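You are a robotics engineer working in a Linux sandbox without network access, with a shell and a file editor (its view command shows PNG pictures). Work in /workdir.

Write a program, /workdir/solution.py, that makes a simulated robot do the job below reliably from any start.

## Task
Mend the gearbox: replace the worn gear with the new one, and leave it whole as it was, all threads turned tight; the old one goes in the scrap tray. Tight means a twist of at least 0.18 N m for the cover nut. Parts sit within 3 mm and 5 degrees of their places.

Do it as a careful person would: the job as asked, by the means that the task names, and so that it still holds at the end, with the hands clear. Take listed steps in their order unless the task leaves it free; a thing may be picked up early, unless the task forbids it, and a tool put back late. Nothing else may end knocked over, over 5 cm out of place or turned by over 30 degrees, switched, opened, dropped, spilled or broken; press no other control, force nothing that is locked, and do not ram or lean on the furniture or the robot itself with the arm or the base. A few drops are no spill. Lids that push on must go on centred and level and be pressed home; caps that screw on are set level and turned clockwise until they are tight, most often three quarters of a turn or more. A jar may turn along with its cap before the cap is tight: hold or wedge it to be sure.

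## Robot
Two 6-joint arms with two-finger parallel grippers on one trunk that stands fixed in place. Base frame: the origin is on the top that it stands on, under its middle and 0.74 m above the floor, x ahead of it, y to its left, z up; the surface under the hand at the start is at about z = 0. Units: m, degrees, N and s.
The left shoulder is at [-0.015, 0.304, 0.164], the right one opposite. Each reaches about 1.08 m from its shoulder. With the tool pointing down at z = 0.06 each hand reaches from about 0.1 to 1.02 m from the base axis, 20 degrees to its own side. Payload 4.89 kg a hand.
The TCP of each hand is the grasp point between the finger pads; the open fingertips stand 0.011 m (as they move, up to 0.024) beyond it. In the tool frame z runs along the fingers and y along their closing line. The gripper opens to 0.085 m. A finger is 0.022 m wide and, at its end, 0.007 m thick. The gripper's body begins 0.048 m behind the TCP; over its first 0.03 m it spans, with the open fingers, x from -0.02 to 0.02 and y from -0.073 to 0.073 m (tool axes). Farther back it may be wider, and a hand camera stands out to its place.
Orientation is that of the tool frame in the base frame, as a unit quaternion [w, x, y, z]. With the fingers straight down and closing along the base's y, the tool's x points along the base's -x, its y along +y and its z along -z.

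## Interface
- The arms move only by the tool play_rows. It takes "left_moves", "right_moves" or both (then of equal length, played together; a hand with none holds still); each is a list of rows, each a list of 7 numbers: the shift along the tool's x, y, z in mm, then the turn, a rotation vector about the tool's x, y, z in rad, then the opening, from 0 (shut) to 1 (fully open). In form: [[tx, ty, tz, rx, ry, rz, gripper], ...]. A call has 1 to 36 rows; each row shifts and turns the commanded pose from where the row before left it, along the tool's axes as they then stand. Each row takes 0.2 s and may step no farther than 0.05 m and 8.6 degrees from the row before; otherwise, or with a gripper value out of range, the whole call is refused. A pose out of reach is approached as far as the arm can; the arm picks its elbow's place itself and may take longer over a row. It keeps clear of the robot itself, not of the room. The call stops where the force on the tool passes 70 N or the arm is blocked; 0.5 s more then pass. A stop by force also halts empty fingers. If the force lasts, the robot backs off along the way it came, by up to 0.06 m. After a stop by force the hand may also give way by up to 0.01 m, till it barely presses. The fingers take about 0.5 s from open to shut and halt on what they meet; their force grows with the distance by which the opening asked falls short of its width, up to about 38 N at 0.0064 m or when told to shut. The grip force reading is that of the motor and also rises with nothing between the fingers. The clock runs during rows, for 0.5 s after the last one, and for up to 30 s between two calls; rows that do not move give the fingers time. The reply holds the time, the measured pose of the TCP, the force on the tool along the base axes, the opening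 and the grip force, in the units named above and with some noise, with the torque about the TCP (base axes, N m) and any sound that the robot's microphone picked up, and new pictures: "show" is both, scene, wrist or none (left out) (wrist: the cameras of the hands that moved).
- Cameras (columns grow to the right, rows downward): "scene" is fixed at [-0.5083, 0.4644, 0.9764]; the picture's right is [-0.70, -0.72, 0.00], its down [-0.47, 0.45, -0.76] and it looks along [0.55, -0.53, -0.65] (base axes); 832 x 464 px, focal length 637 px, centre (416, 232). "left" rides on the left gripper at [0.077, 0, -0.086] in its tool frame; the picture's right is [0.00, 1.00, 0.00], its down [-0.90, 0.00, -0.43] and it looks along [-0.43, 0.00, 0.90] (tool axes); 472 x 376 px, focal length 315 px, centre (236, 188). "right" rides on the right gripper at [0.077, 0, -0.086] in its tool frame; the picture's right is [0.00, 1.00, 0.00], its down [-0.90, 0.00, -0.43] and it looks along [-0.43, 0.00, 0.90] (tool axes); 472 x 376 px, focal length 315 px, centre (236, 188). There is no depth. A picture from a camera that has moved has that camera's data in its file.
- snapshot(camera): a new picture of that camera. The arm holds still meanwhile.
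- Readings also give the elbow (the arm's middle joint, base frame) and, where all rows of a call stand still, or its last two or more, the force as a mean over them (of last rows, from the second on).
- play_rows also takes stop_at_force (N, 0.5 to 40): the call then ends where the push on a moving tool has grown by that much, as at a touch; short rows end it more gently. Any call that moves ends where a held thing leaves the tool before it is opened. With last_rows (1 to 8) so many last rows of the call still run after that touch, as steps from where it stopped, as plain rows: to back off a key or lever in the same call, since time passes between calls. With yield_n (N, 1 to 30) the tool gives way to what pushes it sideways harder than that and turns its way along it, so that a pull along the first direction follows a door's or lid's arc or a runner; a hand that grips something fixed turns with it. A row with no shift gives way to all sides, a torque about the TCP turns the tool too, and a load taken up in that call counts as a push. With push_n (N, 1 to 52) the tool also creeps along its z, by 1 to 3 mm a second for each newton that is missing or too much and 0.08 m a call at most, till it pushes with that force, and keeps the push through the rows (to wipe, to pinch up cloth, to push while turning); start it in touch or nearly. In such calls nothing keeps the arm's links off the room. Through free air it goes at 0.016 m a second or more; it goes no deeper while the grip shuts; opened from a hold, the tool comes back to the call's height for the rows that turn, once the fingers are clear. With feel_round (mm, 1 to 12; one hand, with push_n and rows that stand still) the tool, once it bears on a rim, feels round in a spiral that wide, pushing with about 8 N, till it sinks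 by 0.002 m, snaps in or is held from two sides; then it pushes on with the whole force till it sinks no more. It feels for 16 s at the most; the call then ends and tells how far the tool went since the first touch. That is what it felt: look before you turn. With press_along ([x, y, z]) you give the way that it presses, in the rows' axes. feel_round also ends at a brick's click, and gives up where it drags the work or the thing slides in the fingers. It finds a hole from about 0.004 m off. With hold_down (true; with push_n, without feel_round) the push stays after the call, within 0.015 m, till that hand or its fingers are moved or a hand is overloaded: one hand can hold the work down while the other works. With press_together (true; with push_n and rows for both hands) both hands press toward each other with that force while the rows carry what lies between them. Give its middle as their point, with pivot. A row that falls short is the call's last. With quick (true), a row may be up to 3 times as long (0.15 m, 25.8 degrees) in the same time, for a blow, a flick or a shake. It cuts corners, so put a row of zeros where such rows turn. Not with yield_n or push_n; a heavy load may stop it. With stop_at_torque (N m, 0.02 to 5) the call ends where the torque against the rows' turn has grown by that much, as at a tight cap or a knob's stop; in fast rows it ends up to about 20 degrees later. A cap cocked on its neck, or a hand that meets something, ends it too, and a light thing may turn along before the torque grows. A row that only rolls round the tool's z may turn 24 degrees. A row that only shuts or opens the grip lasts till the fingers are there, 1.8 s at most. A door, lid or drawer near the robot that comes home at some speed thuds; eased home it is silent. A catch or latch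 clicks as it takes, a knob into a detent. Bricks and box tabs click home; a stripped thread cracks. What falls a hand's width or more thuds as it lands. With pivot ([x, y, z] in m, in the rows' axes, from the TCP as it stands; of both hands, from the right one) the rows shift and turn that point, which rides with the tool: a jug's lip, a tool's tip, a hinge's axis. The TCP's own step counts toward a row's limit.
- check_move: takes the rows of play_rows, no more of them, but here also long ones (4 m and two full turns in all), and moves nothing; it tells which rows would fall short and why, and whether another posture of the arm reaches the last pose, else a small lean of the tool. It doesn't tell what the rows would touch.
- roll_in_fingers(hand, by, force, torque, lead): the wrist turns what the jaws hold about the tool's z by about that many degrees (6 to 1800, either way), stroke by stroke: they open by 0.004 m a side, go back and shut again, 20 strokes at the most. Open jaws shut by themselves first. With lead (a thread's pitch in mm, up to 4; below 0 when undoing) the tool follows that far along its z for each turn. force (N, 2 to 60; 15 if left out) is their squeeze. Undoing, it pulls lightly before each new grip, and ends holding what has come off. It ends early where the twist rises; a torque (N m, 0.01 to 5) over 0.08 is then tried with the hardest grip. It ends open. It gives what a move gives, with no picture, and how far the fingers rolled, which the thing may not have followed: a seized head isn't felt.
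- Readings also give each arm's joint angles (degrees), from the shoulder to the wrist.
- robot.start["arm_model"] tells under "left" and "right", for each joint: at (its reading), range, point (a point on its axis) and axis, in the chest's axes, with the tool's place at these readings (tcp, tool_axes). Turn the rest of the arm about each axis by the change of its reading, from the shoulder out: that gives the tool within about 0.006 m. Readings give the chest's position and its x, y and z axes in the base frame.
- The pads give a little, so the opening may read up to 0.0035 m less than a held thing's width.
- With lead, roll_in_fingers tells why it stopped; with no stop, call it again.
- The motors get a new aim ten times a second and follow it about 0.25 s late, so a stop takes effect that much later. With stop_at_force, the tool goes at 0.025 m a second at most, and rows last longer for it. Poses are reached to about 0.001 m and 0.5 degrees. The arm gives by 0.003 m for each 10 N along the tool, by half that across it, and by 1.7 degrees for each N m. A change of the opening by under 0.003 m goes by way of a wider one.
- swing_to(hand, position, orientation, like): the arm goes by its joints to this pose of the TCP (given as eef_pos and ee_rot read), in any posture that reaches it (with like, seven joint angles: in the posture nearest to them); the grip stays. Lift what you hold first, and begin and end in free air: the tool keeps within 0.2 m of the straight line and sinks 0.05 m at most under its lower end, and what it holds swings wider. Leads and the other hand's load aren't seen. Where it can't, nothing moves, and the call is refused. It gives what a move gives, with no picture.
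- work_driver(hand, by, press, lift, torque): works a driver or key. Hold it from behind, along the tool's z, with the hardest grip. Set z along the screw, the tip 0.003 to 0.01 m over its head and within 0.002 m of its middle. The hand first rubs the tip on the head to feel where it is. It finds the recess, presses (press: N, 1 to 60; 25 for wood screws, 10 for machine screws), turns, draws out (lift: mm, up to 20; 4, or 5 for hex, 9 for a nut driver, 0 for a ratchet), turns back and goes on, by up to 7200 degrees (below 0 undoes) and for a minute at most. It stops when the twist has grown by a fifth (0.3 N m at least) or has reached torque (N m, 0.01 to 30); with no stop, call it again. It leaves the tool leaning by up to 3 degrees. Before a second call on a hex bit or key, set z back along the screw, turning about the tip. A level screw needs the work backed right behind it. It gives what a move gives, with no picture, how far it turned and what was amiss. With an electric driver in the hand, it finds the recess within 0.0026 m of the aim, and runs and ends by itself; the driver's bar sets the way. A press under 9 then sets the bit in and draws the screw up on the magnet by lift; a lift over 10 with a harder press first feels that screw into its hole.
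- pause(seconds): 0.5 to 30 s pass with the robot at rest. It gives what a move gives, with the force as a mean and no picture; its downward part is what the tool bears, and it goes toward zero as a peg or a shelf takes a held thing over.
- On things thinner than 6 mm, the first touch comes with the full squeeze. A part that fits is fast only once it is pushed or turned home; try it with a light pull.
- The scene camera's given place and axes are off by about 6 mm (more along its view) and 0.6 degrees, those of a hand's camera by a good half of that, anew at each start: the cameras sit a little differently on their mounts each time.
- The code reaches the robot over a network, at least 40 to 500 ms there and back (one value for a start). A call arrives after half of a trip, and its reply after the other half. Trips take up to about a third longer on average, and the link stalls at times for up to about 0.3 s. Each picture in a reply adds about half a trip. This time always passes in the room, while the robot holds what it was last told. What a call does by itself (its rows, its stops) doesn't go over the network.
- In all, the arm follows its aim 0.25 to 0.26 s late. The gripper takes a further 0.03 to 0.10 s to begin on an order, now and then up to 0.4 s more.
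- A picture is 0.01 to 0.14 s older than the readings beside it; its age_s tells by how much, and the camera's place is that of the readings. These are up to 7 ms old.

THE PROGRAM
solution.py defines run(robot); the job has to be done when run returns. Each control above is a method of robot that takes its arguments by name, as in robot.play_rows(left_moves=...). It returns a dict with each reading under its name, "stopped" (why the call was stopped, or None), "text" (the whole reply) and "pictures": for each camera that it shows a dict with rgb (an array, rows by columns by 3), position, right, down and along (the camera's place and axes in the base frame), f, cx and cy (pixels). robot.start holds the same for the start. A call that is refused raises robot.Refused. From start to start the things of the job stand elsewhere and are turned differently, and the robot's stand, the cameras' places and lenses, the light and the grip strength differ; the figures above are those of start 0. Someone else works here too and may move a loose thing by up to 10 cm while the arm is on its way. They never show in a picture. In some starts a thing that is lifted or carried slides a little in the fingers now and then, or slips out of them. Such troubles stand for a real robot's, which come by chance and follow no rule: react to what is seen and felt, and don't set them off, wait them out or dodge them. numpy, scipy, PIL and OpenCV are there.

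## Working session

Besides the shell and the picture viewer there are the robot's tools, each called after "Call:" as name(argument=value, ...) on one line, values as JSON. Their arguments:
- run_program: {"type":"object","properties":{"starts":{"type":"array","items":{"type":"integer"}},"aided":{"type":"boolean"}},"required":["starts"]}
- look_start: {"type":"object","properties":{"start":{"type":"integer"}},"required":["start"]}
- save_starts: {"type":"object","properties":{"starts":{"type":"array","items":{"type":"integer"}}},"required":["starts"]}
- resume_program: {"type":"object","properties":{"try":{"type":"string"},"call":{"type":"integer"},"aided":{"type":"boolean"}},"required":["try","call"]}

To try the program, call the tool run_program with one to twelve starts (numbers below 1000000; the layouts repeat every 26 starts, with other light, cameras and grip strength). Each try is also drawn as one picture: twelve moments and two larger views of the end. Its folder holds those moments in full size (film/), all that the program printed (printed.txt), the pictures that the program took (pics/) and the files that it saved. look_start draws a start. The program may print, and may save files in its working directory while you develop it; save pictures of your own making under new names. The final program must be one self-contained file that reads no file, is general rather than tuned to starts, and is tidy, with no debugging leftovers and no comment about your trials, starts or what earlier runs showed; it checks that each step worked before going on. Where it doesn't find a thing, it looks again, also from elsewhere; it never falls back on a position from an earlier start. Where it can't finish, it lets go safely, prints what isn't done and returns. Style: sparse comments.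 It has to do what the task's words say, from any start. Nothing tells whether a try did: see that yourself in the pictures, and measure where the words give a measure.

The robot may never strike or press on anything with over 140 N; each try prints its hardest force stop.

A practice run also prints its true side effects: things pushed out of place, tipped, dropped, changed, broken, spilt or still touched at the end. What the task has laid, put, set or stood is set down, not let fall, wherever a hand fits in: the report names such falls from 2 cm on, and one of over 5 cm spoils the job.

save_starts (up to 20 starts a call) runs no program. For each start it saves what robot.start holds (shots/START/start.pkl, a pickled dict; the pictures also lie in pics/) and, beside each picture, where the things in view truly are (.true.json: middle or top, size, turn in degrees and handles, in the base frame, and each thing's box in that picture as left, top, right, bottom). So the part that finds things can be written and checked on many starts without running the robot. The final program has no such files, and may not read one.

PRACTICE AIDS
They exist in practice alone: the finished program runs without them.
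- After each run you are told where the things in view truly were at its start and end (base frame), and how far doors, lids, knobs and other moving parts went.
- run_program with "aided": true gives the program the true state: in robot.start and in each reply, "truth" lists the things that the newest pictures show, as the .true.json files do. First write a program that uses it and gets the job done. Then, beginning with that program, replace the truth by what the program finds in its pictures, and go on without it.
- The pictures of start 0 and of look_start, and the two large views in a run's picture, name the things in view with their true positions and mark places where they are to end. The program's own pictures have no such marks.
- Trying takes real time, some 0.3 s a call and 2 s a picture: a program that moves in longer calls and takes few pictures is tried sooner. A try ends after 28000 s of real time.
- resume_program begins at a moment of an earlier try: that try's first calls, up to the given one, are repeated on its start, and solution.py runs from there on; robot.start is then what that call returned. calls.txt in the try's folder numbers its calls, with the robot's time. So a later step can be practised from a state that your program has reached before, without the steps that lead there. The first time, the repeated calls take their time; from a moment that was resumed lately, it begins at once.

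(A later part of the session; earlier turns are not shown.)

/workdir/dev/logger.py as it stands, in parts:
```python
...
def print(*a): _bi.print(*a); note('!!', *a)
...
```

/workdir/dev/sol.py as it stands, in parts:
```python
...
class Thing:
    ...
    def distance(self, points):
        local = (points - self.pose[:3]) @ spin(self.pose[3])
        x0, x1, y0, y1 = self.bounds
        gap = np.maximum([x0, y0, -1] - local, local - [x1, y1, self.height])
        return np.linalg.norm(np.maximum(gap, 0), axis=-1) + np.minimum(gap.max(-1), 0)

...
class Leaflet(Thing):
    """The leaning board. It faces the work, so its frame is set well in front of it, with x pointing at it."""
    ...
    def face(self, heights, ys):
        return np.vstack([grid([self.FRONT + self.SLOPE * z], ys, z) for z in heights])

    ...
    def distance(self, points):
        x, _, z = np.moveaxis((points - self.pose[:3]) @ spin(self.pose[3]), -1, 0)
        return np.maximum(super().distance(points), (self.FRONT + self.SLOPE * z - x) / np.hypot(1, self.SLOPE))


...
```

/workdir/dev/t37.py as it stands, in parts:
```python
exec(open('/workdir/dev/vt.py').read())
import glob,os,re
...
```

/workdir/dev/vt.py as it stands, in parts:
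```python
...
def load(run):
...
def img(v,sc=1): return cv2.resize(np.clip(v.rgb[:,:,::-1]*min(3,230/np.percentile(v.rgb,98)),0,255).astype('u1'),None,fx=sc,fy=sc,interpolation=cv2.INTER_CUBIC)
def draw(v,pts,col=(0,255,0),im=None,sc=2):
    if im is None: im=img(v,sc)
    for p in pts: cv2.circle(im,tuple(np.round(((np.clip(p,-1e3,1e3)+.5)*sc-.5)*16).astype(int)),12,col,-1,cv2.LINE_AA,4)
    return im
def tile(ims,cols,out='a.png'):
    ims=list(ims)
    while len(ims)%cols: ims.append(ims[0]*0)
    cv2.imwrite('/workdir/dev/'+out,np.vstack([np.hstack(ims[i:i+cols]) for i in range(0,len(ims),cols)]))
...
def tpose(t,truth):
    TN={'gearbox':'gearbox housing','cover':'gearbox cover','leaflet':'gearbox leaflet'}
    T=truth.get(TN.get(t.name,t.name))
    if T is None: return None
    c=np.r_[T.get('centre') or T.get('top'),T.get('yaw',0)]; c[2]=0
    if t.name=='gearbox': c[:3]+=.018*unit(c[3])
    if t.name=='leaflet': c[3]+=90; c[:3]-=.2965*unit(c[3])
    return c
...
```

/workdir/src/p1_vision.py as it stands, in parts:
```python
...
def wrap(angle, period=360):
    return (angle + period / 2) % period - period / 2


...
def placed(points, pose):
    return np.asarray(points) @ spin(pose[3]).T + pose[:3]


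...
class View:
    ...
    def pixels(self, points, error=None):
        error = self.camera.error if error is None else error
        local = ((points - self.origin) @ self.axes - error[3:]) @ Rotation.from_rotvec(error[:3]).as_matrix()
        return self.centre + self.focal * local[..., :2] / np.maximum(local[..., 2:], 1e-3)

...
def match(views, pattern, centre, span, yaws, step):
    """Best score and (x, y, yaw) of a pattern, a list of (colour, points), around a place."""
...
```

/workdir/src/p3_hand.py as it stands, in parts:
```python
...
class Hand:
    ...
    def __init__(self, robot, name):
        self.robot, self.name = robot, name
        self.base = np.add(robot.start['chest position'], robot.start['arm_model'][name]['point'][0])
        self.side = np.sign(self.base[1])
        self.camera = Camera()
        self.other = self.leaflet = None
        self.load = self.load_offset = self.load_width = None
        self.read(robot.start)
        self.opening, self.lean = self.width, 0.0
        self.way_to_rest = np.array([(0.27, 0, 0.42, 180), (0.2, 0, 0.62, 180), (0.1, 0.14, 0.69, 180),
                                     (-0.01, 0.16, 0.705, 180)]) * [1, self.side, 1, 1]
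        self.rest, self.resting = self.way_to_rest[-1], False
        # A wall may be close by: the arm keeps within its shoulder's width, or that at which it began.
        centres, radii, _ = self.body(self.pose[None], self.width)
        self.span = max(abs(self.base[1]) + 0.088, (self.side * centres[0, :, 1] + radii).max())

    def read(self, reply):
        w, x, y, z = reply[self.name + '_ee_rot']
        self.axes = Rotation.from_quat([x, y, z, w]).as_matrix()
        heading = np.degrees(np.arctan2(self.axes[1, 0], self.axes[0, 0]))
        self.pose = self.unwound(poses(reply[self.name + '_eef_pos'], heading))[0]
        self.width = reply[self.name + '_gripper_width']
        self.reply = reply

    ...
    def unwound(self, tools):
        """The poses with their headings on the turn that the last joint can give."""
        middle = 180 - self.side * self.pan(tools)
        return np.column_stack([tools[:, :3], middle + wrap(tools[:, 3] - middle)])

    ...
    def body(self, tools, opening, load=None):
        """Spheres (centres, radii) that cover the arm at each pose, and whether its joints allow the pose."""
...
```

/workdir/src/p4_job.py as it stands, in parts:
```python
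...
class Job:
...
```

```bash
cd /workdir && awk '/#108 /,/#128 /' runs/017_start54/trace.txt | cut -c1-190; grep -n "leaflet" runs/017_start54/trace.txt | cut -c1-160; awk '/#220 /,/#237 /' runs/017_start54/trace.txt | cut -c1-190
```

```text
   #108 192s l r2  [271.5 -90.4  26. ] az-89.8 t0.1 F [-0.07, 0.11, 0.75] T -0.04 w39.5 
== STEP take_off cover after call 108 clock 192.4
approach cover 
use left
locate gearbox
   #110 196s l r16 show=wrist [227.8 -42.8 139.6] az170.9 t0.3 F [-0.5, 0.7, -0.5] T -0.03 w85.2 
    outline 0.90
  > measure gearbox True [170.9 -22.9   0.  261.3] err [-0.2 -0.1] 0.3
   #112 200s l r13  [171.7 -22.1 100.6] az81.2 t0.4 F [0.2, 0.9, 0.0] T -0.01 w70.5 
grasp cover
   #113 202s l r2 stop_at=6 [171.  -21.5  63.4] az81.4 t0.2 F [0.2, 0.5, -0.7] T 0.04 w70.5 
   #114 203s l r1  [170.8 -23.7  54.7] az80.9 t0.1 F [0.7, -0.3, -0.2] T -0.02 w70.5 
   #115 203s l r1  [170.9 -23.6  56.1] az81.4 t0.3 F [-0.4, -0.5, 0.9] T -0.02 w70.5 
   #116 204s l r1  [170.1 -23.2  53.7] az81.4 t0.2 F [-1.0, 0.4, -0.3] T 0.03 w70.5 
   #117 205s l r1  [171.4 -22.8  55.6] az80.9 t0.2 F [0.3, -0.4, 0.0] T -0.01 w70.5 
   #118 206s l r2  [171.1 -22.7  55.7] az80.9 t0.2 F [-0.1, -0.19, 0.17] T -0.02 w56.0 
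lift cover
   #119 208s l r1 stop_at=9 [168.9 -23.2  74.4] az81.1 t0.3 F [0.5, -0.5, 0.2] T -0.01 w56.0 
park cover
set_down cover 
   #121 214s l r13  [332.2 259.   97.7] az30.0 t0.1 F [-0.1, -0.1, -1.4] T -0.01 w56.0 
   #122 217s l r4 stop_at=6 [329.4 261.9  36.6] az30.0 t0.1 F [-0.3, 0.0, 0.2] T 0.0 w56.0 
   #123 220s l r14 push_n=4.0 [330.  261.9  23.8] az30.0 t0.1 F [0.1, 0.08, 1.04] T -0.03 w56.0 
   #124 222s l r6 push_n=4.0 [329.9 261.9  23.8] az30.1 t0.1 F [-0.12, 0.22, 3.3] T 0.04 w56.0 
   #125 223s l r2  [329.8 261.9  23.8] az30.1 t0.1 F [0.03, 0.26, 0.17] T 0.02 w70.2 
== STEP take_off idler after call 125 clock 223.3
approach idler 
use left
locate gearbox
   #127 227s l r13 show=wrist [120.9 -24.8 139.9] az-8.9 t0.2 F [-0.7, 0.2, 0.3] T -0.02 w85.3 
    outline 0.96
  > measure gearbox True [171.1 -23.6   0.  261. ] err [-0.1 -0.8] 0.0
   #129 230s l r13  [170.9 -22.9  99.8] az81.2 t0.2 F [0.4, -0.8, 0.6] T -0.03 w26.6 
grasp idler
   #130 232s l r2 stop_at=6 [170.4 -25.1  69.5] az81.2 t0.6 F [-0.1, -0.9, 0.6] T 0.0 w26.6 
   #131 232s l r1  [171.3 -22.2  66.6] az81.2 t0.2 F [-0.1, 0.3, -0.4] T 0.0 w26.6 
   #132 233s l r1  [171.2 -23.7  68.6] az81.2 t0.3 F [0.8, 0.9, -0.3] T 0.0 w26.6 
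   #133 236s l r9 push_n=3 [171.7 -23.8  59.7] az81.2 t0.3 F [-0.04, 0.12, 0.5] T -0.03 w26.6 
   #134 237s l r3 push_n=3 [171.7 -23.8  59.7] az81.2 t0.1 F [-0.06, 0.19, 2.83] T -0.02 w26.6 
   #135 238s l r2  [171.3 -23.6  60.2] az81.2 t0.1 F [-0.79, 0.99, 5.55] T -0.01 w16.0 
lift idler
   #136 240s l r2 stop_at=9 [172.3 -23.7  93.2] az81.2 t0.1 F [0.4, -0.2, 0.9] T -0.01 w16.0 
park idler
set_down idler 
   #138 245s l r9  [259.5 -31.3 100.5] az30.0 t0.2 F [0.9, 0.1, 0.2] T 0.01 w16.0 
   #139 248s l r3 stop_at=6 [258.7 -28.3  43.9] az30.1 t0.2 F [0.1, -0.1, -0.1] T 0.0 w16.0 
   #140 252s l r14 push_n=4.0 [258.2 -28.   32.1] az30.1 t0.1 F [-0.15, 0.38, 1.8] T -0.07 w16.0 
   #141 253s l r5 push_n=4.0 [258.3 -28.1  32.1] az30.1 t0.1 F [-0.65, 0.7, 4.36] T -0.04 w16.0 
   #142 255s l r2  [258.3 -28.1  32. ] az30.1 t0.2 F [-0.18, 0.04, 0.24] T -0.01 w25.5 
== STEP discard worn gear after call 142 clock 254.7
approach worn gear scrap tray
use left
locate gearbox
   #144 257s l r8 show=wrist [120.7 -24.7 138.1] az-9.1 t0.0 F [0.2, -0.1, 0.5] T 0.0 w84.9 
    outline 1.00
  > measure gearbox True [171.2 -23.4   0.  261.2] err [-0.  -0.6] 0.2
   #146 261s l r13  [174.9   2.4 100.5] az81.1 t0.3 F [0.5, -0.5, 0.0] T -0.02 w25.8 
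grasp worn gear
   #147 263s l r3 stop_at=6 [175.3   0.8  60.4] az81.0 t0.2 F [-0.7, 0.4, 0.4] T -0.03 w25.8 
   #148 264s l r1  [175.3   3.   57.8] az81.0 t0.2 F [0.7, -0.1, -1.1] T -0.01 w25.8 
   #149 264s l r1  [175.5   2.1  59.3] az81.0 t0.5 F [-0.2, 0.5, -0.1] T 0.01 w25.8 
   #150 267s l r8 push_n=3 [175.8   1.9  51. ] az80.9 t0.3 F [0.22, -0.05, -0.22] T 0.0 w25.8 
   #151 268s l r3 push_n=3 [175.9   1.8  50.7] az80.9 t0.3 F [-0.51, 0.41, 2.44] T -0.04 w25.8 
   #152 269s l r2  [175.5   1.7  51.1] az80.9 t0.2 F [-1.36, 0.88, 6.37] T -0.02 w11.1 
lift worn gear
   #153 271s l r2 stop_at=9 [174.7   3.9  74.7] az80.9 t0.2 F [0.2, 1.0, 0.5] T 0.03 w11.1 
locate scrap tray
   #155 274s l r10 show=wrist [ 164.4 -228.4  138.9] az75.0 t0.2 F [0.1, 0.4, 0.0] T 0.0 w11.1 
  > held worn gear [ 1.5 -0.2  0.1] tilt 0 model [0.5 0. ]
    match 1.00
  > spot scrap tray True [ 162. -230.    0.   63.] err [-1. -3.] -178.0
  > measure scrap tray True [ 162. -230.    0.   63.] err [-1. -3.] -178.0
set_down worn gear 
   #157 275s l r3  [ 161.6 -229.3  100.7] az75.2 t0.3 F [0.3, 0.0, -0.1] T 0.01 w11.1 
   #158 278s l r3 stop_at=6 [ 162.7 -232.1   47.1] az75.2 t0.3 F [0.3, -0.3, -0.1] T 0.02 w11.1 
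   #159 281s l r13 push_n=4.0 [ 162.9 -232.5   36.5] az75.2 t0.1 F [-0.09, 0.26, 2.13] T 0.0 w11.1 
   #160 282s l r6 push_n=4.0 [ 163.  -232.7   36.5] az75.0 t0.1 F [-0.2, 0.45, 3.85] T 0.0 w11.1 
   #161 284s l r2  [ 163.  -232.7   36. ] az75.0 t0.1 F [0.1, -0.09, 1.77] T -0.01 w26.0 
locate scrap tray
   #163 285s l r4 show=wrist [ 162.9 -230.1  140.4] az75.0 t0.1 F [-0.3, 0.0, 0.2] T -0.03 w85.3 
    match 1.00
  > spot scrap tray True [ 162. -228.    0.   63.] err [-1. -1.] -178.0
  > measure scrap tray True [ 162. -228.    0.   63.] err [-1. -1.] -178.0
locate worn gear
   #165 286s l r3 show=wrist [ 149.3 -286.8   99. ] az75.0 t0.2 F [0.2, 0.1, -0.6] T 0.03 w85.3 
    teeth 0.92 [ 162.  -231.7   10. ]
  > measure worn gear True [ 162.  -231.7    0.     0. ] err [-0.   0.3] 105.0
   #167 288s l r3 show=wrist [ 146.4 -286.4   99.1] az75.0 t0.3 F [1.0, 0.0, -0.6] T -0.01 w85.3 
    teeth 0.94 [ 162.1 -231.6   10. ]
  > measure worn gear True [ 162.1 -231.6    0.     0. ] err [0.1 0.4] 105.0
== STEP put_on new gear after call 167 clock 287.9
approach new gear gearbox
use right
   #169 292s l r16  [268.5   0.1 422. ] az179.7 t0.2 F [0.6, -0.1, -0.2] T 0.02 w85.3 
   #170 295s l r13  [ -9.5 155.9 705.2] az-179.9 t0.3 F [0.1, 0.1, -0.1] T 0.01 w85.3 
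locate new gear
   #171 298s r r13  [267.9   0.6 416.8] az-179.9 t0.6 F [1.1, 0.0, 0.1] T -0.01 w85.4 
   #173 301s r r11 show=wrist [114.8 230.8 101.1] az-179.9 t0.4 F [-1.0, 0.3, 0.2] T 0.01 w85.4 
    teeth 0.97 [ 56.  233.6  10. ]
  > measure new gear True [ 56.  233.6   0.    0. ] err [-1.1 -0.4] -166.0
   #175 303s r r3  [ 53.2 235.  102. ] az179.7 t0.4 F [0.7, -0.3, 0.2] T 0.01 w26.0 
grasp new gear
   #176 306s r r4 stop_at=6 [ 55.6 232.9  38.7] az179.7 t0.3 F [-0.3, 0.0, 1.8] T -0.01 w26.0 
   #177 307s r r1  [ 56.1 233.6  39.6] az179.7 t0.3 F [-1.1, 0.2, 0.1] T 0.01 w26.0 
   #178 309s r r8 push_n=3 [ 56.3 234.2  31.6] az179.7 t0.2 F [-0.12, -0.09, 0.72] T -0.03 w26.0 
   #179 310s r r3 push_n=3 [ 56.8 234.   31.6] az179.7 t0.2 F [-0.15, -0.38, 3.0] T 0.02 w26.0 
   #180 312s r r2  [ 56.8 234.   32.3] az179.7 t0.2 F [0.18, -0.95, 4.21] T -0.01 w10.7 
lift new gear
   #181 312s r r1 stop_at=9 [ 56.7 233.4  40. ] az179.7 t0.3 F [0.3, -0.5, -0.3] T 0.04 w10.7 
insert new gear
locate gearbox
   #183 316s r r15 show=wrist [217.7 -38.7 140.4] az171.4 t0.5 F [1.0, 0.5, -0.9] T 0.01 w10.7 
  > held new gear [-0.3  0.3 -0.4] tilt 1 model [0.8 0. ]
    outline 1.00
  > measure gearbox True [170.8 -23.5   0.  260.1] err [-0.4 -0.7] -0.9
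   #185 320s r r13  [174.2   0.4 101. ] az-100.2 t0.3 F [0.0, 0.2, -0.1] T -0.02 w10.7 
   #186 321s r r2 stop_at=6 [177.3   2.9  79.4] az-100.2 t0.3 F [0.7, -0.1, -0.8] T 0.02 w10.7 
   #187 322s r r1  [174.5   2.4  80.5] az-100.2 t0.4 F [0.1, 0.4, -0.6] T -0.01 w10.7 
   #188 322s r r1  [175.2   3.3  80.3] az-100.1 t0.3 F [0.2, -0.1, -0.6] T -0.03 w10.7 
   #189 326s r r14 push_n=4.0,yield_n=1 [175.1   2.7  66.2] az-100.1 t0.3 F [-0.37, -0.6, 0.39] T -0.02 w10.7 
   #190 329s r r14 push_n=4.0,yield_n=1 [174.9   2.4  51.6] az-100.1 t0.3 F [-0.18, -0.23, 1.05] T 0.04 w10.7 
   #191 331s r r6 push_n=4.0,yield_n=1 [174.9   2.5  51.6] az-100.1 t0.3 F [-0.31, -0.41, 3.59] T -0.02 w10.7 
   #192 332s r r2  [175.    2.5  50.6] az-100.1 t0.3 F [0.07, -0.37, 2.1] T -0.01 w26.3 
locate gearbox
   #194 336s r r15 show=wrist [217.9 -41.6 138.9] az170.4 t0.5 F [-0.5, 0.4, 0.3] T 0.03 w85.0 
    outline 1.00
  > measure gearbox True [170.5 -23.4   0.  260.1] err [-0.6 -0.6] -0.9
    teeth 0.97 [175.3   2.7  27. ]
  > in_seat new gear True
== STEP put_on idler after call 194 clock 335.7
approach idler gearbox
use right
locate idler
   #196 337s r r4 show=wrist [314.4 -43.7 100.9] az164.6 t0.3 F [-0.5, 0.1, 0.8] T 0.0 w85.0 
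    teeth 0.94 [258.1 -27.   10. ]
  > measure idler True [258.1 -27.    0.    0. ] err [-0.9  1. ] 150.0
   #198 339s r r2 show=wrist [313.2 -41.5 101. ] az165.1 t0.4 F [1.4, -0.2, -0.1] T 0.03 w85.0 
    teeth 0.94 [258.2 -27.8  10. ]
  > measure idler True [258.2 -27.8   0.    0. ] err [-0.8  0.2] 150.0
   #200 340s r r3  [258.7 -29.7 100.1] az165.1 t0.5 F [-0.1, 0.1, 0.3] T 0.0 w26.1 
grasp idler
   #201 343s r r4 stop_at=6 [257.6 -26.8  39.2] az165.1 t0.2 F [0.7, -0.4, -0.3] T -0.01 w26.1 
   #202 344s r r1  [258.5 -27.3  40. ] az165.1 t0.4 F [0.4, -0.1, -0.5] T 0.01 w26.1 
   #203 344s r r1  [258.7 -27.3  40. ] az165.1 t0.3 F [-1.0, 0.2, -0.2] T 0.02 w26.1 
   #204 345s r r1  [257.7 -28.3  40.2] az165.1 t0.3 F [-0.7, -0.4, 0.5] T 0.01 w26.1 
   #205 346s r r1  [258.4 -27.5  39.8] az165.1 t0.3 F [-0.8, -0.4, -0.7] T 0.01 w26.1 
   #206 348s r r8 push_n=3 [258.7 -27.1  31.7] az165.1 t0.3 F [-0.22, -0.01, 0.03] T 0.0 w26.1 
   #207 349s r r3 push_n=3 [258.8 -27.   31.6] az165.1 t0.1 F [-0.3, 0.08, 2.56] T 0.02 w26.1 
   #208 350s r r2  [258.3 -27.6  32.2] az165.1 t0.1 F [-0.49, -0.64, 4.44] T -0.01 w16.0 
lift idler
   #209 351s r r1 stop_at=9 [257.8 -27.9  40.2] az165.1 t0.2 F [0.0, -0.5, 0.0] T -0.01 w16.0 
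insert idler
locate gearbox
   #211 353s r r5 show=wrist [217.  -40.2 142.3] az170.0 t0.4 F [-0.1, -0.1, -1.1] T -0.01 w16.0 
  > held idler [-1.  -0.4 -0.3] tilt 0 model [0. 0.]
    outline 1.00
  > measure gearbox True [170.8 -23.6   0.  260. ] err [-0.4 -0.9] -1.0
   #213 356s r r13  [172.  -25.2  98.5] az80.2 t0.3 F [0.1, -0.1, 0.1] T 0.0 w16.0 
   #214 357s r r1 stop_at=6 [170.6 -24.   95.6] az80.2 t0.4 F [-0.3, 0.5, -0.6] T -0.02 w16.0 
   #215 360s r r14 push_n=4.0,yield_n=1 [170.4 -24.3  89.2] az80.2 t0.4 F [-0.12, -0.25, 2.63] T 0.01 w16.0 
   #216 366s r r2 push_n=6,feel_ro=4 [170.9 -23.2  60.3] az80.2 t0.6 F [0.26, 0.08, 2.39] T 0.02 w16.0 the right tool went since the first touch: [0.0005, 0.001, -0.029] | stopped in row 2 (
   #217 368s r r5 push_n=4.0,yield_n=1 [170.9 -23.1  60.3] az80.3 t0.5 F [-0.46, -0.53, 3.63] T -0.03 w16.0 
   #218 369s r r2  [170.9 -23.1  59.9] az80.3 t0.5 F [-0.5, -0.56, 3.33] T 0.0 w25.5 
locate gearbox
   #220 372s r r14 show=wrist [216.1 -42.9 138.5] az170.1 t0.3 F [0.6, -0.3, -0.2] T 0.01 w85.5 
    outline 1.00
  > measure gearbox True [170.6 -23.8   0.  260. ] err [-0.5 -1. ] -1.0
    teeth 0.93 [170.7 -23.9  36. ]
  > in_seat idler True
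== STEP put_on cover after call 220 clock 372.4
approach cover gearbox
use right
locate cover
   #222 377s r r18 show=wrist [302.6 313.1 107.2] az-59.8 t0.5 F [0.6, 0.0, 0.0] T 0.0 w85.5 
    outline 1.00
  > measure cover True [330.  261.3   0.  209.1] err [-0.  -0.7] -0.9
   #224 380s r r13  [329.7 261.4 100.3] az28.8 t0.3 F [0.2, 0.3, 0.6] T -0.03 w70.1 
grasp cover
   #225 383s r r4 stop_at=6 [332.2 267.1  63.4] az29.0 t1.5 F [0.7, 0.5, 0.0] T 0.02 w70.1 the right forearm leant on something, up to 70 N | hardest press of base, trunk or arm so far: 70 N
!! LEAN 225 the right forearm leant on something, up to 70 N | hardest press of base, trunk or arm so far: 70 N | stops so far: 1 | 
!! Trouble: something is in the way of the right hand.
recover
   #226 385s r r2 stop_at=9 [330.  266.4  98.3] az28.9 t0.3 F [-0.2, 0.5, -0.5] T -0.04 w70.1 hardest press of base, trunk or arm so far: 70 N | stops so far: 1
approach cover gearbox
use right
locate cover
   #228 389s r r14 show=wrist [302.3 312.3 108.7] az-60.8 t0.4 F [0.4, 0.6, 0.4] T 0.0 w85.3 hardest press of base, trunk or arm so far: 70 N | stops so far: 1
    outline 1.00
  > measure cover True [330.1 261.4   0.  209.1] err [ 0.1 -0.6] -0.9
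   #230 392s r r13  [331.6 262.2 100.4] az28.8 t0.2 F [-0.9, 0.3, -0.3] T 0.0 w70.6 hardest press of base, trunk or arm so far: 70 N | stops so far: 1
grasp cover
   #231 396s r r4 stop_at=6 [329.9 260.9  30.8] az28.8 t0.1 F [-0.8, 0.2, -0.2] T 0.01 w70.6 hardest press of base, trunk or arm so far: 70 N | stops so far: 1
   #232 396s r r1  [330.5 261.4  23.8] az28.8 t0.3 F [-0.3, 0.9, -0.1] T 0.02 w70.6 the right forearm leant on something, up to 5 N | hardest press of base, trunk or arm so far: 70 N | stops
!! LEAN 232 the right forearm leant on something, up to 5 N | hardest press of base, trunk or arm so far: 70 N | stops so far: 1
   #233 398s r r2  [330.5 261.2  24.3] az28.8 t0.4 F [-0.07, 0.13, 0.2] T -0.02 w56.2 hardest press of base, trunk or arm so far: 70 N | stops so far: 1
lift cover
   #234 398s r r1 stop_at=9 [330.7 259.9  33.5] az28.8 t0.1 F [0.2, 0.8, -1.0] T -0.04 w56.2 hardest press of base, trunk or arm so far: 70 N | stops so far: 1
insert cover
locate gearbox
   #236 406s r r32 show=wrist [218.3 -41.4 139.3] az170.2 t0.2 F [-0.4, 0.2, 0.6] T -0.01 w56.2 hardest press of base, trunk or arm so far: 70 N | stops so far: 1
  > held cover [-0.6 -0.5 -1.8] tilt 0 model [-0.3  0. ]
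    outline 1.00
  > measure gearbox True [170.6 -23.6   0.  260. ] err [-0.6 -0.9] -1.0
   #238 409s r r13  [170.3 -22.7  98.8] az79.9 t0.3 F [0.4, 0.0, -0.6] T 0.03 w56.2 hardest press of base, trunk or arm so far: 70 N | stops so far: 1
   #239 411s r r2 stop_at=6 [170.1 -24.9  75.7] az79.9 t0.2 F [-0.4, -0.9, 0.7] T -0.01 w56.2 hardest press of base, trunk or arm so far: 70 N | stops so far: 1
   #240 411s r r1  [170.5 -22.5  76.5] az79.9 t0.4 F [-0.3, -0.5, -0.8] T 0.0 w56.2 hardest press of base, trunk or arm so far: 70 N | stops so far: 1
   #241 412s r r1  [171.6 -23.2  75.4] az79.9 t0.5 F [-0.2, 0.8, 0.2] T -0.01 w56.2 hardest press of base, trunk or arm so far: 70 N | stops so far: 1
   #242 413s r r1  [169.8 -23.5  76.1] az80.0 t0.4 F [-0.1, 0.3, -0.4] T -0.02 w56.2 hardest press of base, trunk or arm so far: 70 N | stops so far: 1
   #243 414s r r1  [171.6 -23.3  77. ] az79.4 t0.3 F [0.3, -0.1, -0.6] T -0.03 w56.2 hardest press of base, trunk or arm so far: 70 N | stops so far: 1
   #244 417s r r14 push_n=4.0,yield_n=1 [170.9 -22.7  61.1] az79.8 t0.5 F [0.07, 0.37, 0.03] T 0.02 w56.2 hardest press of base, trunk or arm so far: 70 N | stops so far: 1
   #245 420s r r10 push_n=4.0,yield_n=1 [171.1 -22.5  56.5] az80.0 t0.1 F [-0.47, 0.01, 2.24] T 0.09 w56.2 hardest press of base, trunk or arm so far: 70 N | stops so far: 1
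   #246 422s r r6 push_n=4.0,yield_n=1 [171.  -22.6  56.4] az79.9 t0.3 F [-0.43, 0.51, 3.45] T 0.07 w56.2 hardest press of base, trunk or arm so far: 70 N | stops so far: 1
   #247 423s r r2  [171.1 -22.5  55.4] az79.9 t0.3 F [-0.04, 0.04, 0.49] T 0.05 w70.2 hardest press of base, trunk or arm so far: 70 N | stops so far: 1
locate gearbox
   #249 426s r r14 show=wrist [226.1 -44.4 138.9] az170.1 t0.4 F [-0.4, -0.6, -0.2] T 0.01 w85.2 hardest press of base, trunk or arm so far: 70 N | stops so far: 1
< truncated lines 216-444 >
...ess of base, trunk or arm so far: 70 N | stops so far: 1
start_thread
   #269 455s r r12 push_n=5 [170.7 -23.5  80.5] az75.0 t0.1 F [1.0, 1.8, 6.0] T 0.05 w25.2 hardest press of base, trunk or arm so far: 70 N | stops so far: 1
   #270 456s r r4  [170.7 -23.5  80.5] az74.9 t0.0 F [0.16, 0.52, 0.31] T 0.0 w25.2 hardest press of base, trunk or arm so far: 70 N | stops so far: 1
   #271 457s r r4  [170.8 -23.8  80.6] az75.0 t0.2 F [-1.82, 3.07, -5.29] T -0.01 w25.2 hardest press of base, trunk or arm so far: 70 N | stops so far: 1
   #272 459s r r2  [170.8 -23.8  80.5] az75.0 t0.0 F [-0.1, 0.28, 0.02] T -0.01 w39.9 hardest press of base, trunk or arm so far: 70 N | stops so far: 1
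locate gearbox
   #274 462s r r14 show=wrist [226.8 -43.9 141. ] az169.9 t0.5 F [0.7, 0.6, -0.4] T -0.03 w85.5 hardest press of base, trunk or arm so far: 70 N | stops so far: 1
    outline 1.00
  > measure gearbox True [170.6 -24.3   0.  259.8] err [-0.6 -0.5] -1.2
  > in_seat cover nut True
== STEP tighten cover nut after call 274 clock 462.3
approach cover nut 
use right
locate gearbox
   #276 464s r r2 show=wrist [227.6 -44.2 140.4] az169.9 t0.4 F [1.2, -0.3, -1.4] T -0.03 w85.5 hardest press of base, trunk or arm so far: 70 N | stops so far: 1
    outline 1.00
  > measure gearbox True [170.9 -24.1   0.  259.8] err [-0.3 -0.3] -1.2
   #278 465s r r3  [169.9 -25.2  99.7] az164.8 t0.0 F [0.5, -0.4, 0.0] T -0.05 w39.7 hardest press of base, trunk or arm so far: 70 N | stops so far: 1
   #279 466s r r1 stop_at=6 [171.3 -23.1  81.4] az164.8 t0.1 F [0.1, -0.1, -0.3] T -0.02 w39.7 hardest press of base, trunk or arm so far: 70 N | stops so far: 1
   #280 467s r r2  [171.4 -23.1  81.6] az164.8 t0.1 F [0.04, 0.21, 0.07] T 0.0 w39.7 hardest press of base, trunk or arm so far: 70 N | stops so far: 1
   #281 470s r r11  [172.9 -23.7  83.3] az35.2 t0.4 F [0.0, 0.6, 0.7] T 0.0 w39.7 hardest press of base, trunk or arm so far: 70 N | stops so far: 1
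   #282 471s r r1  [170.5 -24.1  78.6] az34.6 t0.3 F [-0.3, -0.3, -0.3] T 0.0 w39.7 hardest press of base, trunk or arm so far: 70 N | stops so far: 1
   #283 472s r r2  [170.5 -24.3  78.7] az34.6 t0.2 F [0.23, -0.69, 0.15] T 0.03 w25.0 hardest press of base, trunk or arm so far: 70 N | stops so far: 1
   #284 475s r r14 stop_at=0.08 [170.3 -24.8  77.8] az74.5 t0.1 F [-0.8, -0.3, 0.4] T 0.01 w24.8 hardest press of base, trunk or arm so far: 70 N | stops so far: 1
   #285 476s r r2  [170.3 -24.8  77.7] az74.5 t0.1 F [-0.08, 0.23, 0.0] T -0.02 w39.6 hardest press of base, trunk or arm so far: 70 N | stops so far: 1
   #286 480s r r14  [170.  -24.2  77. ] az35.0 t0.3 F [0.1, -0.5, -0.3] T 0.02 w39.6 hardest press of base, trunk or arm so far: 70 N | stops so far: 1
   #287 480s r r1  [170.8 -24.1  79.4] az34.9 t0.3 F [-0.8, -0.3, 0.7] T -0.02 w39.6 hardest press of base, trunk or arm so far: 70 N | stops so far: 1
   #288 482s r r2  [170.4 -24.1  79.2] az34.9 t0.2 F [0.68, -1.06, 0.59] T 0.0 w24.4 hardest press of base, trunk or arm so far: 70 N | stops so far: 1
   #289 485s r r14 stop_at=0.08 [170.4 -24.1  78.4] az74.5 t0.1 F [-1.4, -1.3, 5.7] T 0.01 w23.9 hardest press of base, trunk or arm so far: 70 N | stops so far: 1
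   #290 487s r r2  [170.4 -24.1  78.3] az74.2 t0.1 F [-0.15, -0.08, -0.08] T 0.01 w39.8 hardest press of base, trunk or arm so far: 70 N | stops so far: 1
   #291 490s r r14  [169.9 -24.2  77.2] az35.6 t0.2 F [-0.7, 0.4, 0.6] T -0.03 w39.8 hardest press of base, trunk or arm so far: 70 N | stops so far: 1
   #292 491s r r1  [170.9 -25.   78. ] az34.7 t0.2 F [0.4, -0.1, 0.9] T 0.02 w39.8 hardest press of base, trunk or arm so far: 70 N | stops so far: 1
   #293 492s r r1  [170.8 -23.2  78. ] az34.6 t0.3 F [0.2, -0.8, -0.3] T 0.01 w39.8 hardest press of base, trunk or arm so far: 70 N | stops so far: 1
   #294 492s r r1  [171.7 -23.7  77.1] az35.0 t0.2 F [0.1, -0.3, -0.1] T 0.0 w39.8 hardest press of base, trunk or arm so far: 70 N | stops so far: 1
   #295 493s r r1  [171.2 -24.6  77.8] az35.1 t0.2 F [0.1, -0.2, 0.3] T -0.03 w39.8 hardest press of base, trunk or arm so far: 70 N | stops so far: 1
   #296 494s r r2  [170.7 -23.9  78.3] az35.0 t0.3 F [-1.03, 1.58, 0.62] T -0.01 w24.1 hardest press of base, trunk or arm so far: 70 N | stops so far: 1
   #297 498s r r14 stop_at=0.08 [170.5 -23.9  77.5] az74.4 t0.1 F [3.0, 2.4, 1.9] T 0.03 w24.1 hardest press of base, trunk or arm so far: 70 N | stops so far: 1
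   #298 499s r r2  [170.5 -23.9  77.4] az74.2 t0.2 F [-0.18, 0.01, 0.02] T 0.0 w39.7 hardest press of base, trunk or arm so far: 70 N | stops so far: 1
   #299 503s r r14  [170.5 -25.2  76.6] az35.7 t0.0 F [-0.4, -0.3, -1.2] T -0.01 w39.7 hardest press of base, trunk or arm so far: 70 N | stops so far: 1
   #300 503s r r1  [171.  -23.3  76.6] az34.7 t0.0 F [-0.4, -0.5, 0.2] T -0.01 w39.7 hardest press of base, trunk or arm so far: 70 N | stops so far: 1
   #301 504s r r1  [170.9 -25.3  76.4] az34.6 t0.1 F [-0.4, 1.1, 0.1] T 0.02 w39.7 hardest press of base, trunk or arm so far: 70 N | stops so far: 1
   #302 505s r r1  [171.4 -24.1  76.3] az35.2 t0.0 F [-0.5, -0.6, 0.7] T -0.01 w39.7 hardest press of base, trunk or arm so far: 70 N | stops so far: 1
   #303 506s r r1  [170.5 -23.4  77.3] az34.7 t0.0 F [0.2, -0.9, -1.3] T 0.0 w39.7 hardest press of base, trunk or arm so far: 70 N | stops so far: 1
   #304 507s r r2  [170.5 -23.9  77.6] az34.6 t0.1 F [1.66, -2.0, 0.33] T -0.01 w24.4 hardest press of base, trunk or arm so far: 70 N | stops so far: 1
   #305 510s r r14 stop_at=0.08 [170.4 -23.6  76.7] az74.6 t0.3 F [-2.4, -3.0, 4.4] T 0.05 w23.6 hardest press of base, trunk or arm so far: 70 N | stops so far: 1
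   #306 512s r r2  [170.3 -23.6  76.7] az74.5 t0.3 F [0.11, -0.18, 0.31] T 0.0 w39.5 hardest press of base, trunk or arm so far: 70 N | stops so far: 1
   #307 515s r r14  [171.3 -22.5  76.7] az35.0 t0.3 F [0.3, 0.2, -0.8] T 0.01 w39.5 hardest press of base, trunk or arm so far: 70 N | stops so far: 1
   #308 516s r r1  [170.2 -23.8  75.8] az34.6 t0.3 F [0.2, -0.6, -0.7] T -0.02 w39.5 hardest press of base, trunk or arm so far: 70 N | stops so far: 1
   #309 517s r r1  [171.  -24.4  74.5] az35.0 t0.2 F [0.2, 0.2, 0.3] T 0.01 w39.5 hardest press of base, trunk or arm so far: 70 N | stops so far: 1
   #310 518s r r2  [170.5 -24.3  74.8] az35.0 t0.3 F [-1.19, -0.08, 0.93] T -0.01 w24.4 hardest press of base, trunk or arm so far: 70 N | stops so far: 1
   #311 526s r r36 stop_at=0.08 [170.  -24.8  74.3] az-178.7 t0.4 F [-4.0, 3.5, 0.1] T -0.01 w24.0 hardest press of base, trunk or arm so far: 70 N | stops so far: 1
   #312 530s r r18 stop_at=0.08 [170.9 -25.   74. ] az75.0 t0.2 F [1.1, 0.5, -1.8] T 0.01 w23.6 hardest press of base, trunk or arm so far: 70 N | stops so far: 1
   #313 531s r r2  [171. -25.  76.] az75.0 t0.2 F [-0.1, 0.07, -1.01] T -0.01 w39.7 hardest press of base, trunk or arm so far: 70 N | stops so far: 1
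   #314 534s r r14  [170.9 -25.   75.5] az34.8 t0.6 F [0.0, -0.2, -0.3] T 0.01 w39.7 hardest press of base, trunk or arm so far: 70 N | stops so far: 1
   #315 535s r r1  [171.1 -24.9  75.6] az34.7 t0.2 F [-1.5, -0.3, 0.1] T 0.0 w39.7 hardest press of base, trunk or arm so far: 70 N | stops so far: 1
   #316 536s r r1  [170.2 -24.4  74.4] az34.7 t0.2 F [0.4, -0.4, 0.3] T -0.01 w39.7 hardest press of base, trunk or arm so far: 70 N | stops so far: 1
   #317 537s r r1  [171.7 -24.1  74.5] az34.7 t0.3 F [0.6, -0.5, -0.6] T -0.01 w39.7 hardest press of base, trunk or arm so far: 70 N | stops so far: 1
   #318 538s r r1  [170.6 -23.6  75.4] az35.2 t0.3 F [1.2, -0.7, -0.3] T 0.02 w39.7 hardest press of base, trunk or arm so far: 70 N | stops so far: 1
   #319 539s r r2  [171.4 -24.5  75.6] az35.2 t0.7 F [2.56, -2.94, 0.94] T -0.02 w23.9 hardest press of base, trunk or arm so far: 70 N | stops so far: 1
   #320 546s r r36 stop_at=0.08 [168.1 -23.6  75.2] az-178.3 t0.4 F [-3.6, 1.8, -0.6] T 0.01 w23.7 hardest press of base, trunk or arm so far: 70 N | stops so far: 1
   #321 551s r r18 stop_at=0.08 [171.1 -22.7  74.9] az76.4 t0.2 F [0.8, 0.6, 0.3] T -0.03 w23.7 hardest press of base, trunk or arm so far: 70 N | stops so far: 1 | stopped in row 18 (right 
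   #322 552s r r2  [171.  -22.7  74.9] az76.4 t0.2 F [0.03, 0.05, 0.28] T 0.0 w39.8 hardest press of base, trunk or arm so far: 70 N | stops so far: 1
!! The gearbox is mended.
   #323 553s r r2  [171.1 -22.7  74.8] az76.4 t0.2 F [0.2, -0.15, -0.03] T 0.01 w39.8 hardest press of base, trunk or arm so far: 70 N | stops so far: 1
   #324 557s r r14  [170.9 -22.4  74.8] az36.6 t0.5 F [-1.2, 0.9, -0.4] T 0.01 w39.8 hardest press of base, trunk or arm so far: 70 N | stops so far: 1
   #325 557s r r1  [171.4 -23.7  73.7] az36.4 t0.1 F [-0.3, 0.3, -0.2] T 0.02 w39.8 hardest press of base, trunk or arm so far: 70 N | stops so far: 1
   #326 558s r r1  [170.3 -24.8  74.6] az36.4 t0.0 F [0.3, -0.3, 0.4] T 0.02 w39.8 hardest press of base, trunk or arm so far: 70 N | stops so far: 1
   #327 559s r r1  [171.1 -23.8  73.4] az36.4 t0.1 F [-0.5, 0.1, 0.0] T -0.03 w39.8 hardest press of base, trunk or arm so far: 70 N | stops so far: 1
   #328 560s r r2  [171.  -24.2  73.6] az36.4 t0.2 F [-0.56, -1.54, 0.97] T -0.05 w24.4 hardest press of base, trunk or arm so far: 70 N | stops so far: 1
   #329 561s r r3  [171.2 -24.1  73.6] az32.3 t0.3 F [0.63, -0.26, 0.62] T 0.04 w24.0 hardest press of base, trunk or arm so far: 70 N | stops so far: 1
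   #330 563s r r3  [171.3 -24.2  73.6] az28.4 t0.3 F [0.26, -0.18, 0.0] T 0.02 w24.0 hardest press of base, trunk or arm so far: 70 N | stops so far: 1
   #331 564s r r3  [171.3 -24.3  73.6] az24.2 t0.4 F [0.61, -0.4, 0.12] T -0.05 w24.0 hardest press of base, trunk or arm so far: 70 N | stops so far: 1
   #332 565s r r3  [171.4 -24.2  73.7] az20.1 t0.4 F [0.31, -0.36, -0.94] T -0.02 w24.0 hardest press of base, trunk or arm so far: 70 N | stops so far: 1
   #333 567s r r3  [171.4 -24.3  73.7] az16.3 t0.3 F [0.27, -0.41, -1.14] T 0.14 w23.6 hardest press of base, trunk or arm so far: 70 N | stops so far: 1
   #334 568s r r3  [171.4 -24.4  73.7] az12.5 t0.3 F [0.45, -0.56, 0.07] T 0.14 w23.6 hardest press of base, trunk or arm so far: 70 N | stops so far: 1
   #335 569s r r3  [171.4 -24.5  73.8] az8.4 t0.3 F [-0.36, -0.28, -0.08] T 0.21 w23.6 hardest press of base, trunk or arm so far: 70 N | stops so far: 1
   #336 570s r r3  [170.8 -24.5  73.9] az4.2 t0.3 F [1.67, -2.51, 0.16] T 0.15 w23.6 hardest press of base, trunk or arm so far: 70 N | stops so far: 1
   #337 571s r r3  [170.3 -24.5  73.9] az0.8 t0.1 F [-2.14, -3.91, 0.15] T 0.23 w23.6 hardest press of base, trunk or arm so far: 70 N | stops so far: 1
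   #338 572s r r3  [170.3 -24.5  73.9] az-3.1 t0.4 F [-1.71, -3.69, 0.05] T 0.28 w23.6 hardest press of base, trunk or arm so far: 70 N | stops so far: 1
   #339 574s r r3  [170.7 -24.5  73.9] az-7.3 t0.5 F [-2.57, -1.96, -2.41] T 0.16 w23.6 hardest press of base, trunk or arm so far: 70 N | stops so far: 1
   #340 575s r r3  [171.1 -24.7  73.9] az-11.4 t0.3 F [-1.09, -1.67, -1.44] T 0.32 w24.0 hardest press of base, trunk or arm so far: 70 N | stops so far: 1
   #341 576s r r3  [170.8 -24.8  73.9] az-15.3 t0.3 F [-1.17, -1.01, -0.96] T 0.16 w24.0 hardest press of base, trunk or arm so far: 70 N | stops so far: 1
   #342 577s r r3  [170.5 -25.   73.9] az-19.1 t0.4 F [-1.39, -0.81, -1.05] T 0.35 w24.0 hardest press of base, trunk or arm so far: 70 N | stops so far: 1
   #343 578s r r3  [170.6 -24.6  73.9] az-23.2 t0.5 F [-2.27, -1.05, -3.1] T 0.21 w24.0 hardest press of base, trunk or arm so far: 70 N | stops so far: 1
   #344 579s r r3  [170.4 -24.5  74. ] az-27.3 t0.4 F [-1.13, 0.43, -4.0] T 0.22 w24.0 hardest press of base, trunk or arm so far: 70 N | stops so far: 1
   #345 581s r r3  [170.3 -24.2  73.9] az-31.2 t0.5 F [-1.09, -0.45, -1.56] T 0.43 w24.0 hardest press of base, trunk or arm so far: 70 N | stops so far: 1
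   #346 582s r r3  [169.9 -24.1  73.9] az-35.2 t0.5 F [-2.06, -1.9, -0.86] T 0.45 w24.0 hardest press of base, trunk or arm so far: 70 N | stops so far: 1
   #347 583s r r3  [170.2 -24.1  73.9] az-39.3 t0.6 F [-2.58, 0.33, -1.48] T 0.29 w24.0 hardest press of base, trunk or arm so far: 70 N | stops so far: 1
   #348 584s r r3  [170.5 -24.8  73.6] az-43.1 t0.4 F [-1.4, 0.01, -0.3] T 0.43 w24.0 hardest press of base, trunk or arm so far: 70 N | stops so far: 1
   #349 585s r r3  [170.4 -24.6  73.6] az-46.9 t0.6 F [-3.09, -3.04, 1.89] T 0.47 w24.6 hardest press of base, trunk or arm so far: 70 N | stops so far: 1
   #350 586s r r3  [170.4 -24.   74. ] az-51.2 t0.4 F [-1.42, -0.37, -0.13] T 0.28 w24.6 hardest press of base, trunk or arm so far: 70 N | stops so far: 1
   #351 588s r r3  [169.6 -23.9  73.9] az-55.3 t0.3 F [-1.32, -0.34, -0.38] T 0.35 w24.6 hardest press of base, trunk or arm so far: 70 N | stops so far: 1
   #352 589s r r3  [170.2 -24.1  74. ] az-58.9 t0.3 F [-3.79, -0.67, -0.19] T 0.31 w24.7 hardest press of base, trunk or arm so far: 70 N | stops so far: 1
   #353 590s r r3  [170.3 -24.   74. ] az-63.2 t0.5 F [-0.65, -0.74, -0.47] T 0.36 w24.7 hardest press of base, trunk or arm so far: 70 N | stops so far: 1
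   #354 591s r r3  [170.4 -24.3  74. ] az-67.2 t0.3 F [-2.48, 0.49, -0.85] T 0.27 w24.8 hardest press of base, trunk or arm so far: 70 N | stops so far: 1
   #355 592s r r3  [170.1 -24.4  74. ] az-71.0 t0.3 F [-0.86, 0.12, -0.03] T 0.3 w24.8 hardest press of base, trunk or arm so far: 70 N | stops so far: 1
   #356 593s r r3  [170.  -23.8  74. ] az-75.0 t0.4 F [-2.84, -1.36, -0.73] T 0.45 w24.8 hardest press of base, trunk or arm so far: 70 N | stops so far: 1
   #357 594s r r3  [170.3 -24.4  74. ] az-79.2 t0.4 F [-2.6, 0.06, -0.59] T 0.36 w25.7 hardest press of base, trunk or arm so far: 70 N | stops so far: 1
   #358 596s r r3  [170.1 -24.6  74.1] az-83.5 t0.4 F [-0.87, -0.64, -0.03] T 0.32 w25.7 hardest press of base, trunk or arm so far: 70 N | stops so far: 1
!! 4:0.04 8:0.02 12:-0.05 16:-0.02 20:0.14 24:0.14 28:0.21 32:0.15 36:0.23 39:0.28 44:0.16 48:0.32 52:0.16 55:0.35 60:0.21 64:0.22 68:0.43 72:0.45 76:0.29 79:0.43 83:0.47 88:0.28 92:0.35 95:
   #359 598s r r2  [170.6 -24.3  72.9] az-84.0 t0.4 F [-0.1, 0.14, -0.48] T 0.0 w40.5 hardest press of base, trunk or arm so far: 70 N | stops so far: 1
locate gearbox
   #361 601s r r16 show=wrist [227.6 -44.4 141.5] az170.1 t0.3 F [1.0, -1.1, 0.0] T 0.01 w85.3 hardest press of base, trunk or arm so far: 70 N | stops so far: 1
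    outline 0.06
    match 0.77
  > spot gearbox True [172.9 -24.1   0.  229.8] err [ 3.6 -2.4] 4.8
    outline 1.00
  > measure gearbox True [169.8 -22.    0.  224.7] err [ 0.6 -0.2] -0.3
   #363 606s r r20 show=wrist [120.6  12.6 139.5] az-45.6 t0.2 F [0.6, -0.7, 0.3] T 0.01 w85.3 hardest press of base, trunk or arm so far: 70 N | stops so far: 1
    outline 1.00
  > measure gearbox True [170.2 -22.2   0.  224.7] err [ 0.9 -0.5] -0.3
!! clock 606.3 calls 363 cpu 28
```

```bash
cd /workdir && cat > dev/t38.py <<'E'
exec(open('/workdir/dev/vt.py').read())
import glob,os,re
# least true gap to the leaflet over the logged TCP poses (ends of calls) and straight lines between them
res=[]
for f in sorted(glob.glob('/workdir/runs/02[0-3]*/log.pkl')):
    run=f.split('/')[-2]; d=pickle.load(open(f,'rb'))
    if 'arm_model' not in d['start']: continue
    j=Job(types.SimpleNamespace(Refused=KeyError,start=d['start'])); j.leaflet.pose=tpose(j.leaflet,d['truth'])
    if j.leaflet.pose is None: continue
    best=[];step=''
    for l in open(f.replace('log.pkl','trace.txt')):
        if l[:1].isalpha(): step=l.strip()
        m=re.match(r' +#(\d+) \d+s ([lr]) r\d+ (\S*) \[ *([-\d.]+) +([-\d.]+) +([-\d.]+) *\] az([-\d.]+) t([\d.]+).* w([\d.]+)',l)
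        if not m or float(m[8])>5: continue
        h=[h for h in j.hands if h.name[0]==m[2]][0]; t=h.unwound(np.array([[float(m[4])/1e3,float(m[5])/1e3,float(m[6])/1e3,float(m[7])]]))
        C,r,_=h.body(t,float(m[9])/1e3); g=j.leaflet.distance(C[0])-r; k=g.argmin(); best.append((g[k]*1e3,int(m[1]),step,m[3],k,r[k]))
    best.sort(); print(run,' | '.join('%.0f #%d %s %s b%d'%b[:5] for b in best[:1]+[b for b in best if 'show' in b[3]][:1]))
E
python3 dev/t38.py
```

```text
020_start78 49 #175 locate new gear show=wrist b25 | 49 #175 locate new gear show=wrist b25
020_start79 102 #2   b32 | 148 #122 set_down cover nut show=wrist b31
020_start80 64 #141 locate cover nut show=wrist b31 | 64 #141 locate cover nut show=wrist b31
020_start81 100 #1   b26 | 111 #124 recover show=wrist b26
020_start82 113 #2   b31 | 132 #77 calibrate show=wrist b26
020_start86 101 #1   b27 | 108 #157 locate cover nut show=wrist b31
020_start87 36 #117 set_down cover  b33 | 67 #233 locate idler show=wrist b27
020_start89 77 #111 locate cover nut show=wrist b31 | 77 #111 locate cover nut show=wrist b31
020_start90 72 #241 survey show=wrist b31 | 72 #241 survey show=wrist b31
020_start92 61 #181 set_down idler  b25 | 83 #157 survey show=wrist b26
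021_start58 59 #171 locate new gear  b2 | 63 #15 calibrate show=wrist b2
021_start78 58 #235 grasp cover  b28 | 82 #204 locate idler show=wrist b26
021_start80 27 #239 grasp idler  b27 | 55 #205 locate idler show=wrist b26
021_start82 39 #294 locate cover show=wrist b31 | 39 #294 locate cover show=wrist b31
021_start93 36 #124 use right stop_at=4 b28 | 71 #210 locate idler show=wrist b31
021_start94 65 #153 set_down idler  b33 | 67 #215 locate idler show=wrist b31
022_start100 53 #262 grasp cover  b34 | 53 #199 locate new gear show=wrist b26
022_start101 27 #298 grasp cover  b31 | 57 #293 locate cover show=wrist b26
022_start82 52 #276 locate cover nut show=wrist b31 | 52 #276 locate cover nut show=wrist b31
022_start95 61 #209 locate idler show=wrist b31 | 61 #209 locate idler show=wrist b31
022_start96 33 #246 grasp cover  b31 | 55 #266 locate cover nut show=wrist b26
022_start97 25 #186 grasp new gear push_n=3 b32 | 53 #182 locate new gear show=wrist b32
022_start98 35 #247 grasp cover  b29 | 56 #243 locate cover show=wrist b26
022_start99 19 #253 grasp cover  b32 | 48 #246 locate cover show=wrist b31
023_start102 44 #301 locate cover nut show=wrist b31 | 44 #301 locate cover nut show=wrist b31
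023_start103 27 #185 grasp new gear push_n=3 b32 | 63 #233 locate cover show=wrist b31
023_start104 53 #245 grasp cover  b28 | 62 #266 locate cover nut show=wrist b31
023_start105 57 #149 set_down idler  b27 | 58 #215 locate idler show=wrist b31
023_start106 44 #160 set_down idler  b26 | 50 #228 locate idler show=wrist b26
023_start107 59 #106 set_down cover nut  b28 | 60 #269 locate cover nut show=wrist b31
023_start108 38 #246 grasp cover  b33 | 61 #211 locate idler show=wrist b31
023_start109 26 #228 grasp cover  b32 | 64 #198 locate idler show=wrist b31
023_start110 59 #23 use right  b2 | 63 #17 calibrate show=wrist b2
023_start111 74 #37 calibrate show=wrist b2 | 74 #37 calibrate show=wrist b2
023_start112 22 #247 grasp idler push_n=3 b32 | 55 #218 locate idler show=wrist b26
023_start117 65 #165 locate new gear  b2 | 65 #193 locate idler show=wrist b2
```

```bash
cd /workdir && cat > dev/t39.py <<'E'
exec(open('/workdir/dev/vt.py').read())
import glob,os,re
S=[]
for f in sorted(glob.glob('/workdir/runs/02[0-3]*/log.pkl')):
    run=f.split('/')[-2]; d,V=load(run); L=Leaflet(); T=tpose(L,d['truth'])
    if T is None or abs(wrap(T[3]))>60: continue
    hi=[v for v in V if abs(v.e['tool'][2]-.38)<.01]
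    g=[v for v in hi if abs(wrap(v.heading-180-T[3]))<25]
    for v in g[-2:]: v.e=None
    S+= [(run,T,v) for v in g[-2:]]
print(len(S), d['truth']['gearbox leaflet'])
pickle.dump([(r,T,{k:(x if k!='camera' else vars(x)) for k,x in vars(v).items()}) for r,T,v in S],open('/tmp/leaf.pkl','wb'))
ims=[]
for run,T,v in S[::11][:6]:
    pts=np.vstack([L.face(np.linspace(0,.12,13),[-.215,.215]),L.face([0],np.linspace(-.215,.215,20))])
    ims.append(draw(v,v.pixels(placed(pts,T)),sc=1.3,im=img(v,1.3)))
tile(ims,3)
E
python3 dev/t39.py
```

```text
64 {'name': 'gearbox leaflet', 'centre': [-0.217, -0.001, 0.133], 'size': [0.42, 0.193, 0.265], 'yaw': 79.0, 'tilt': 0, 'foot_top_z': [0.0, 0.265]}
```

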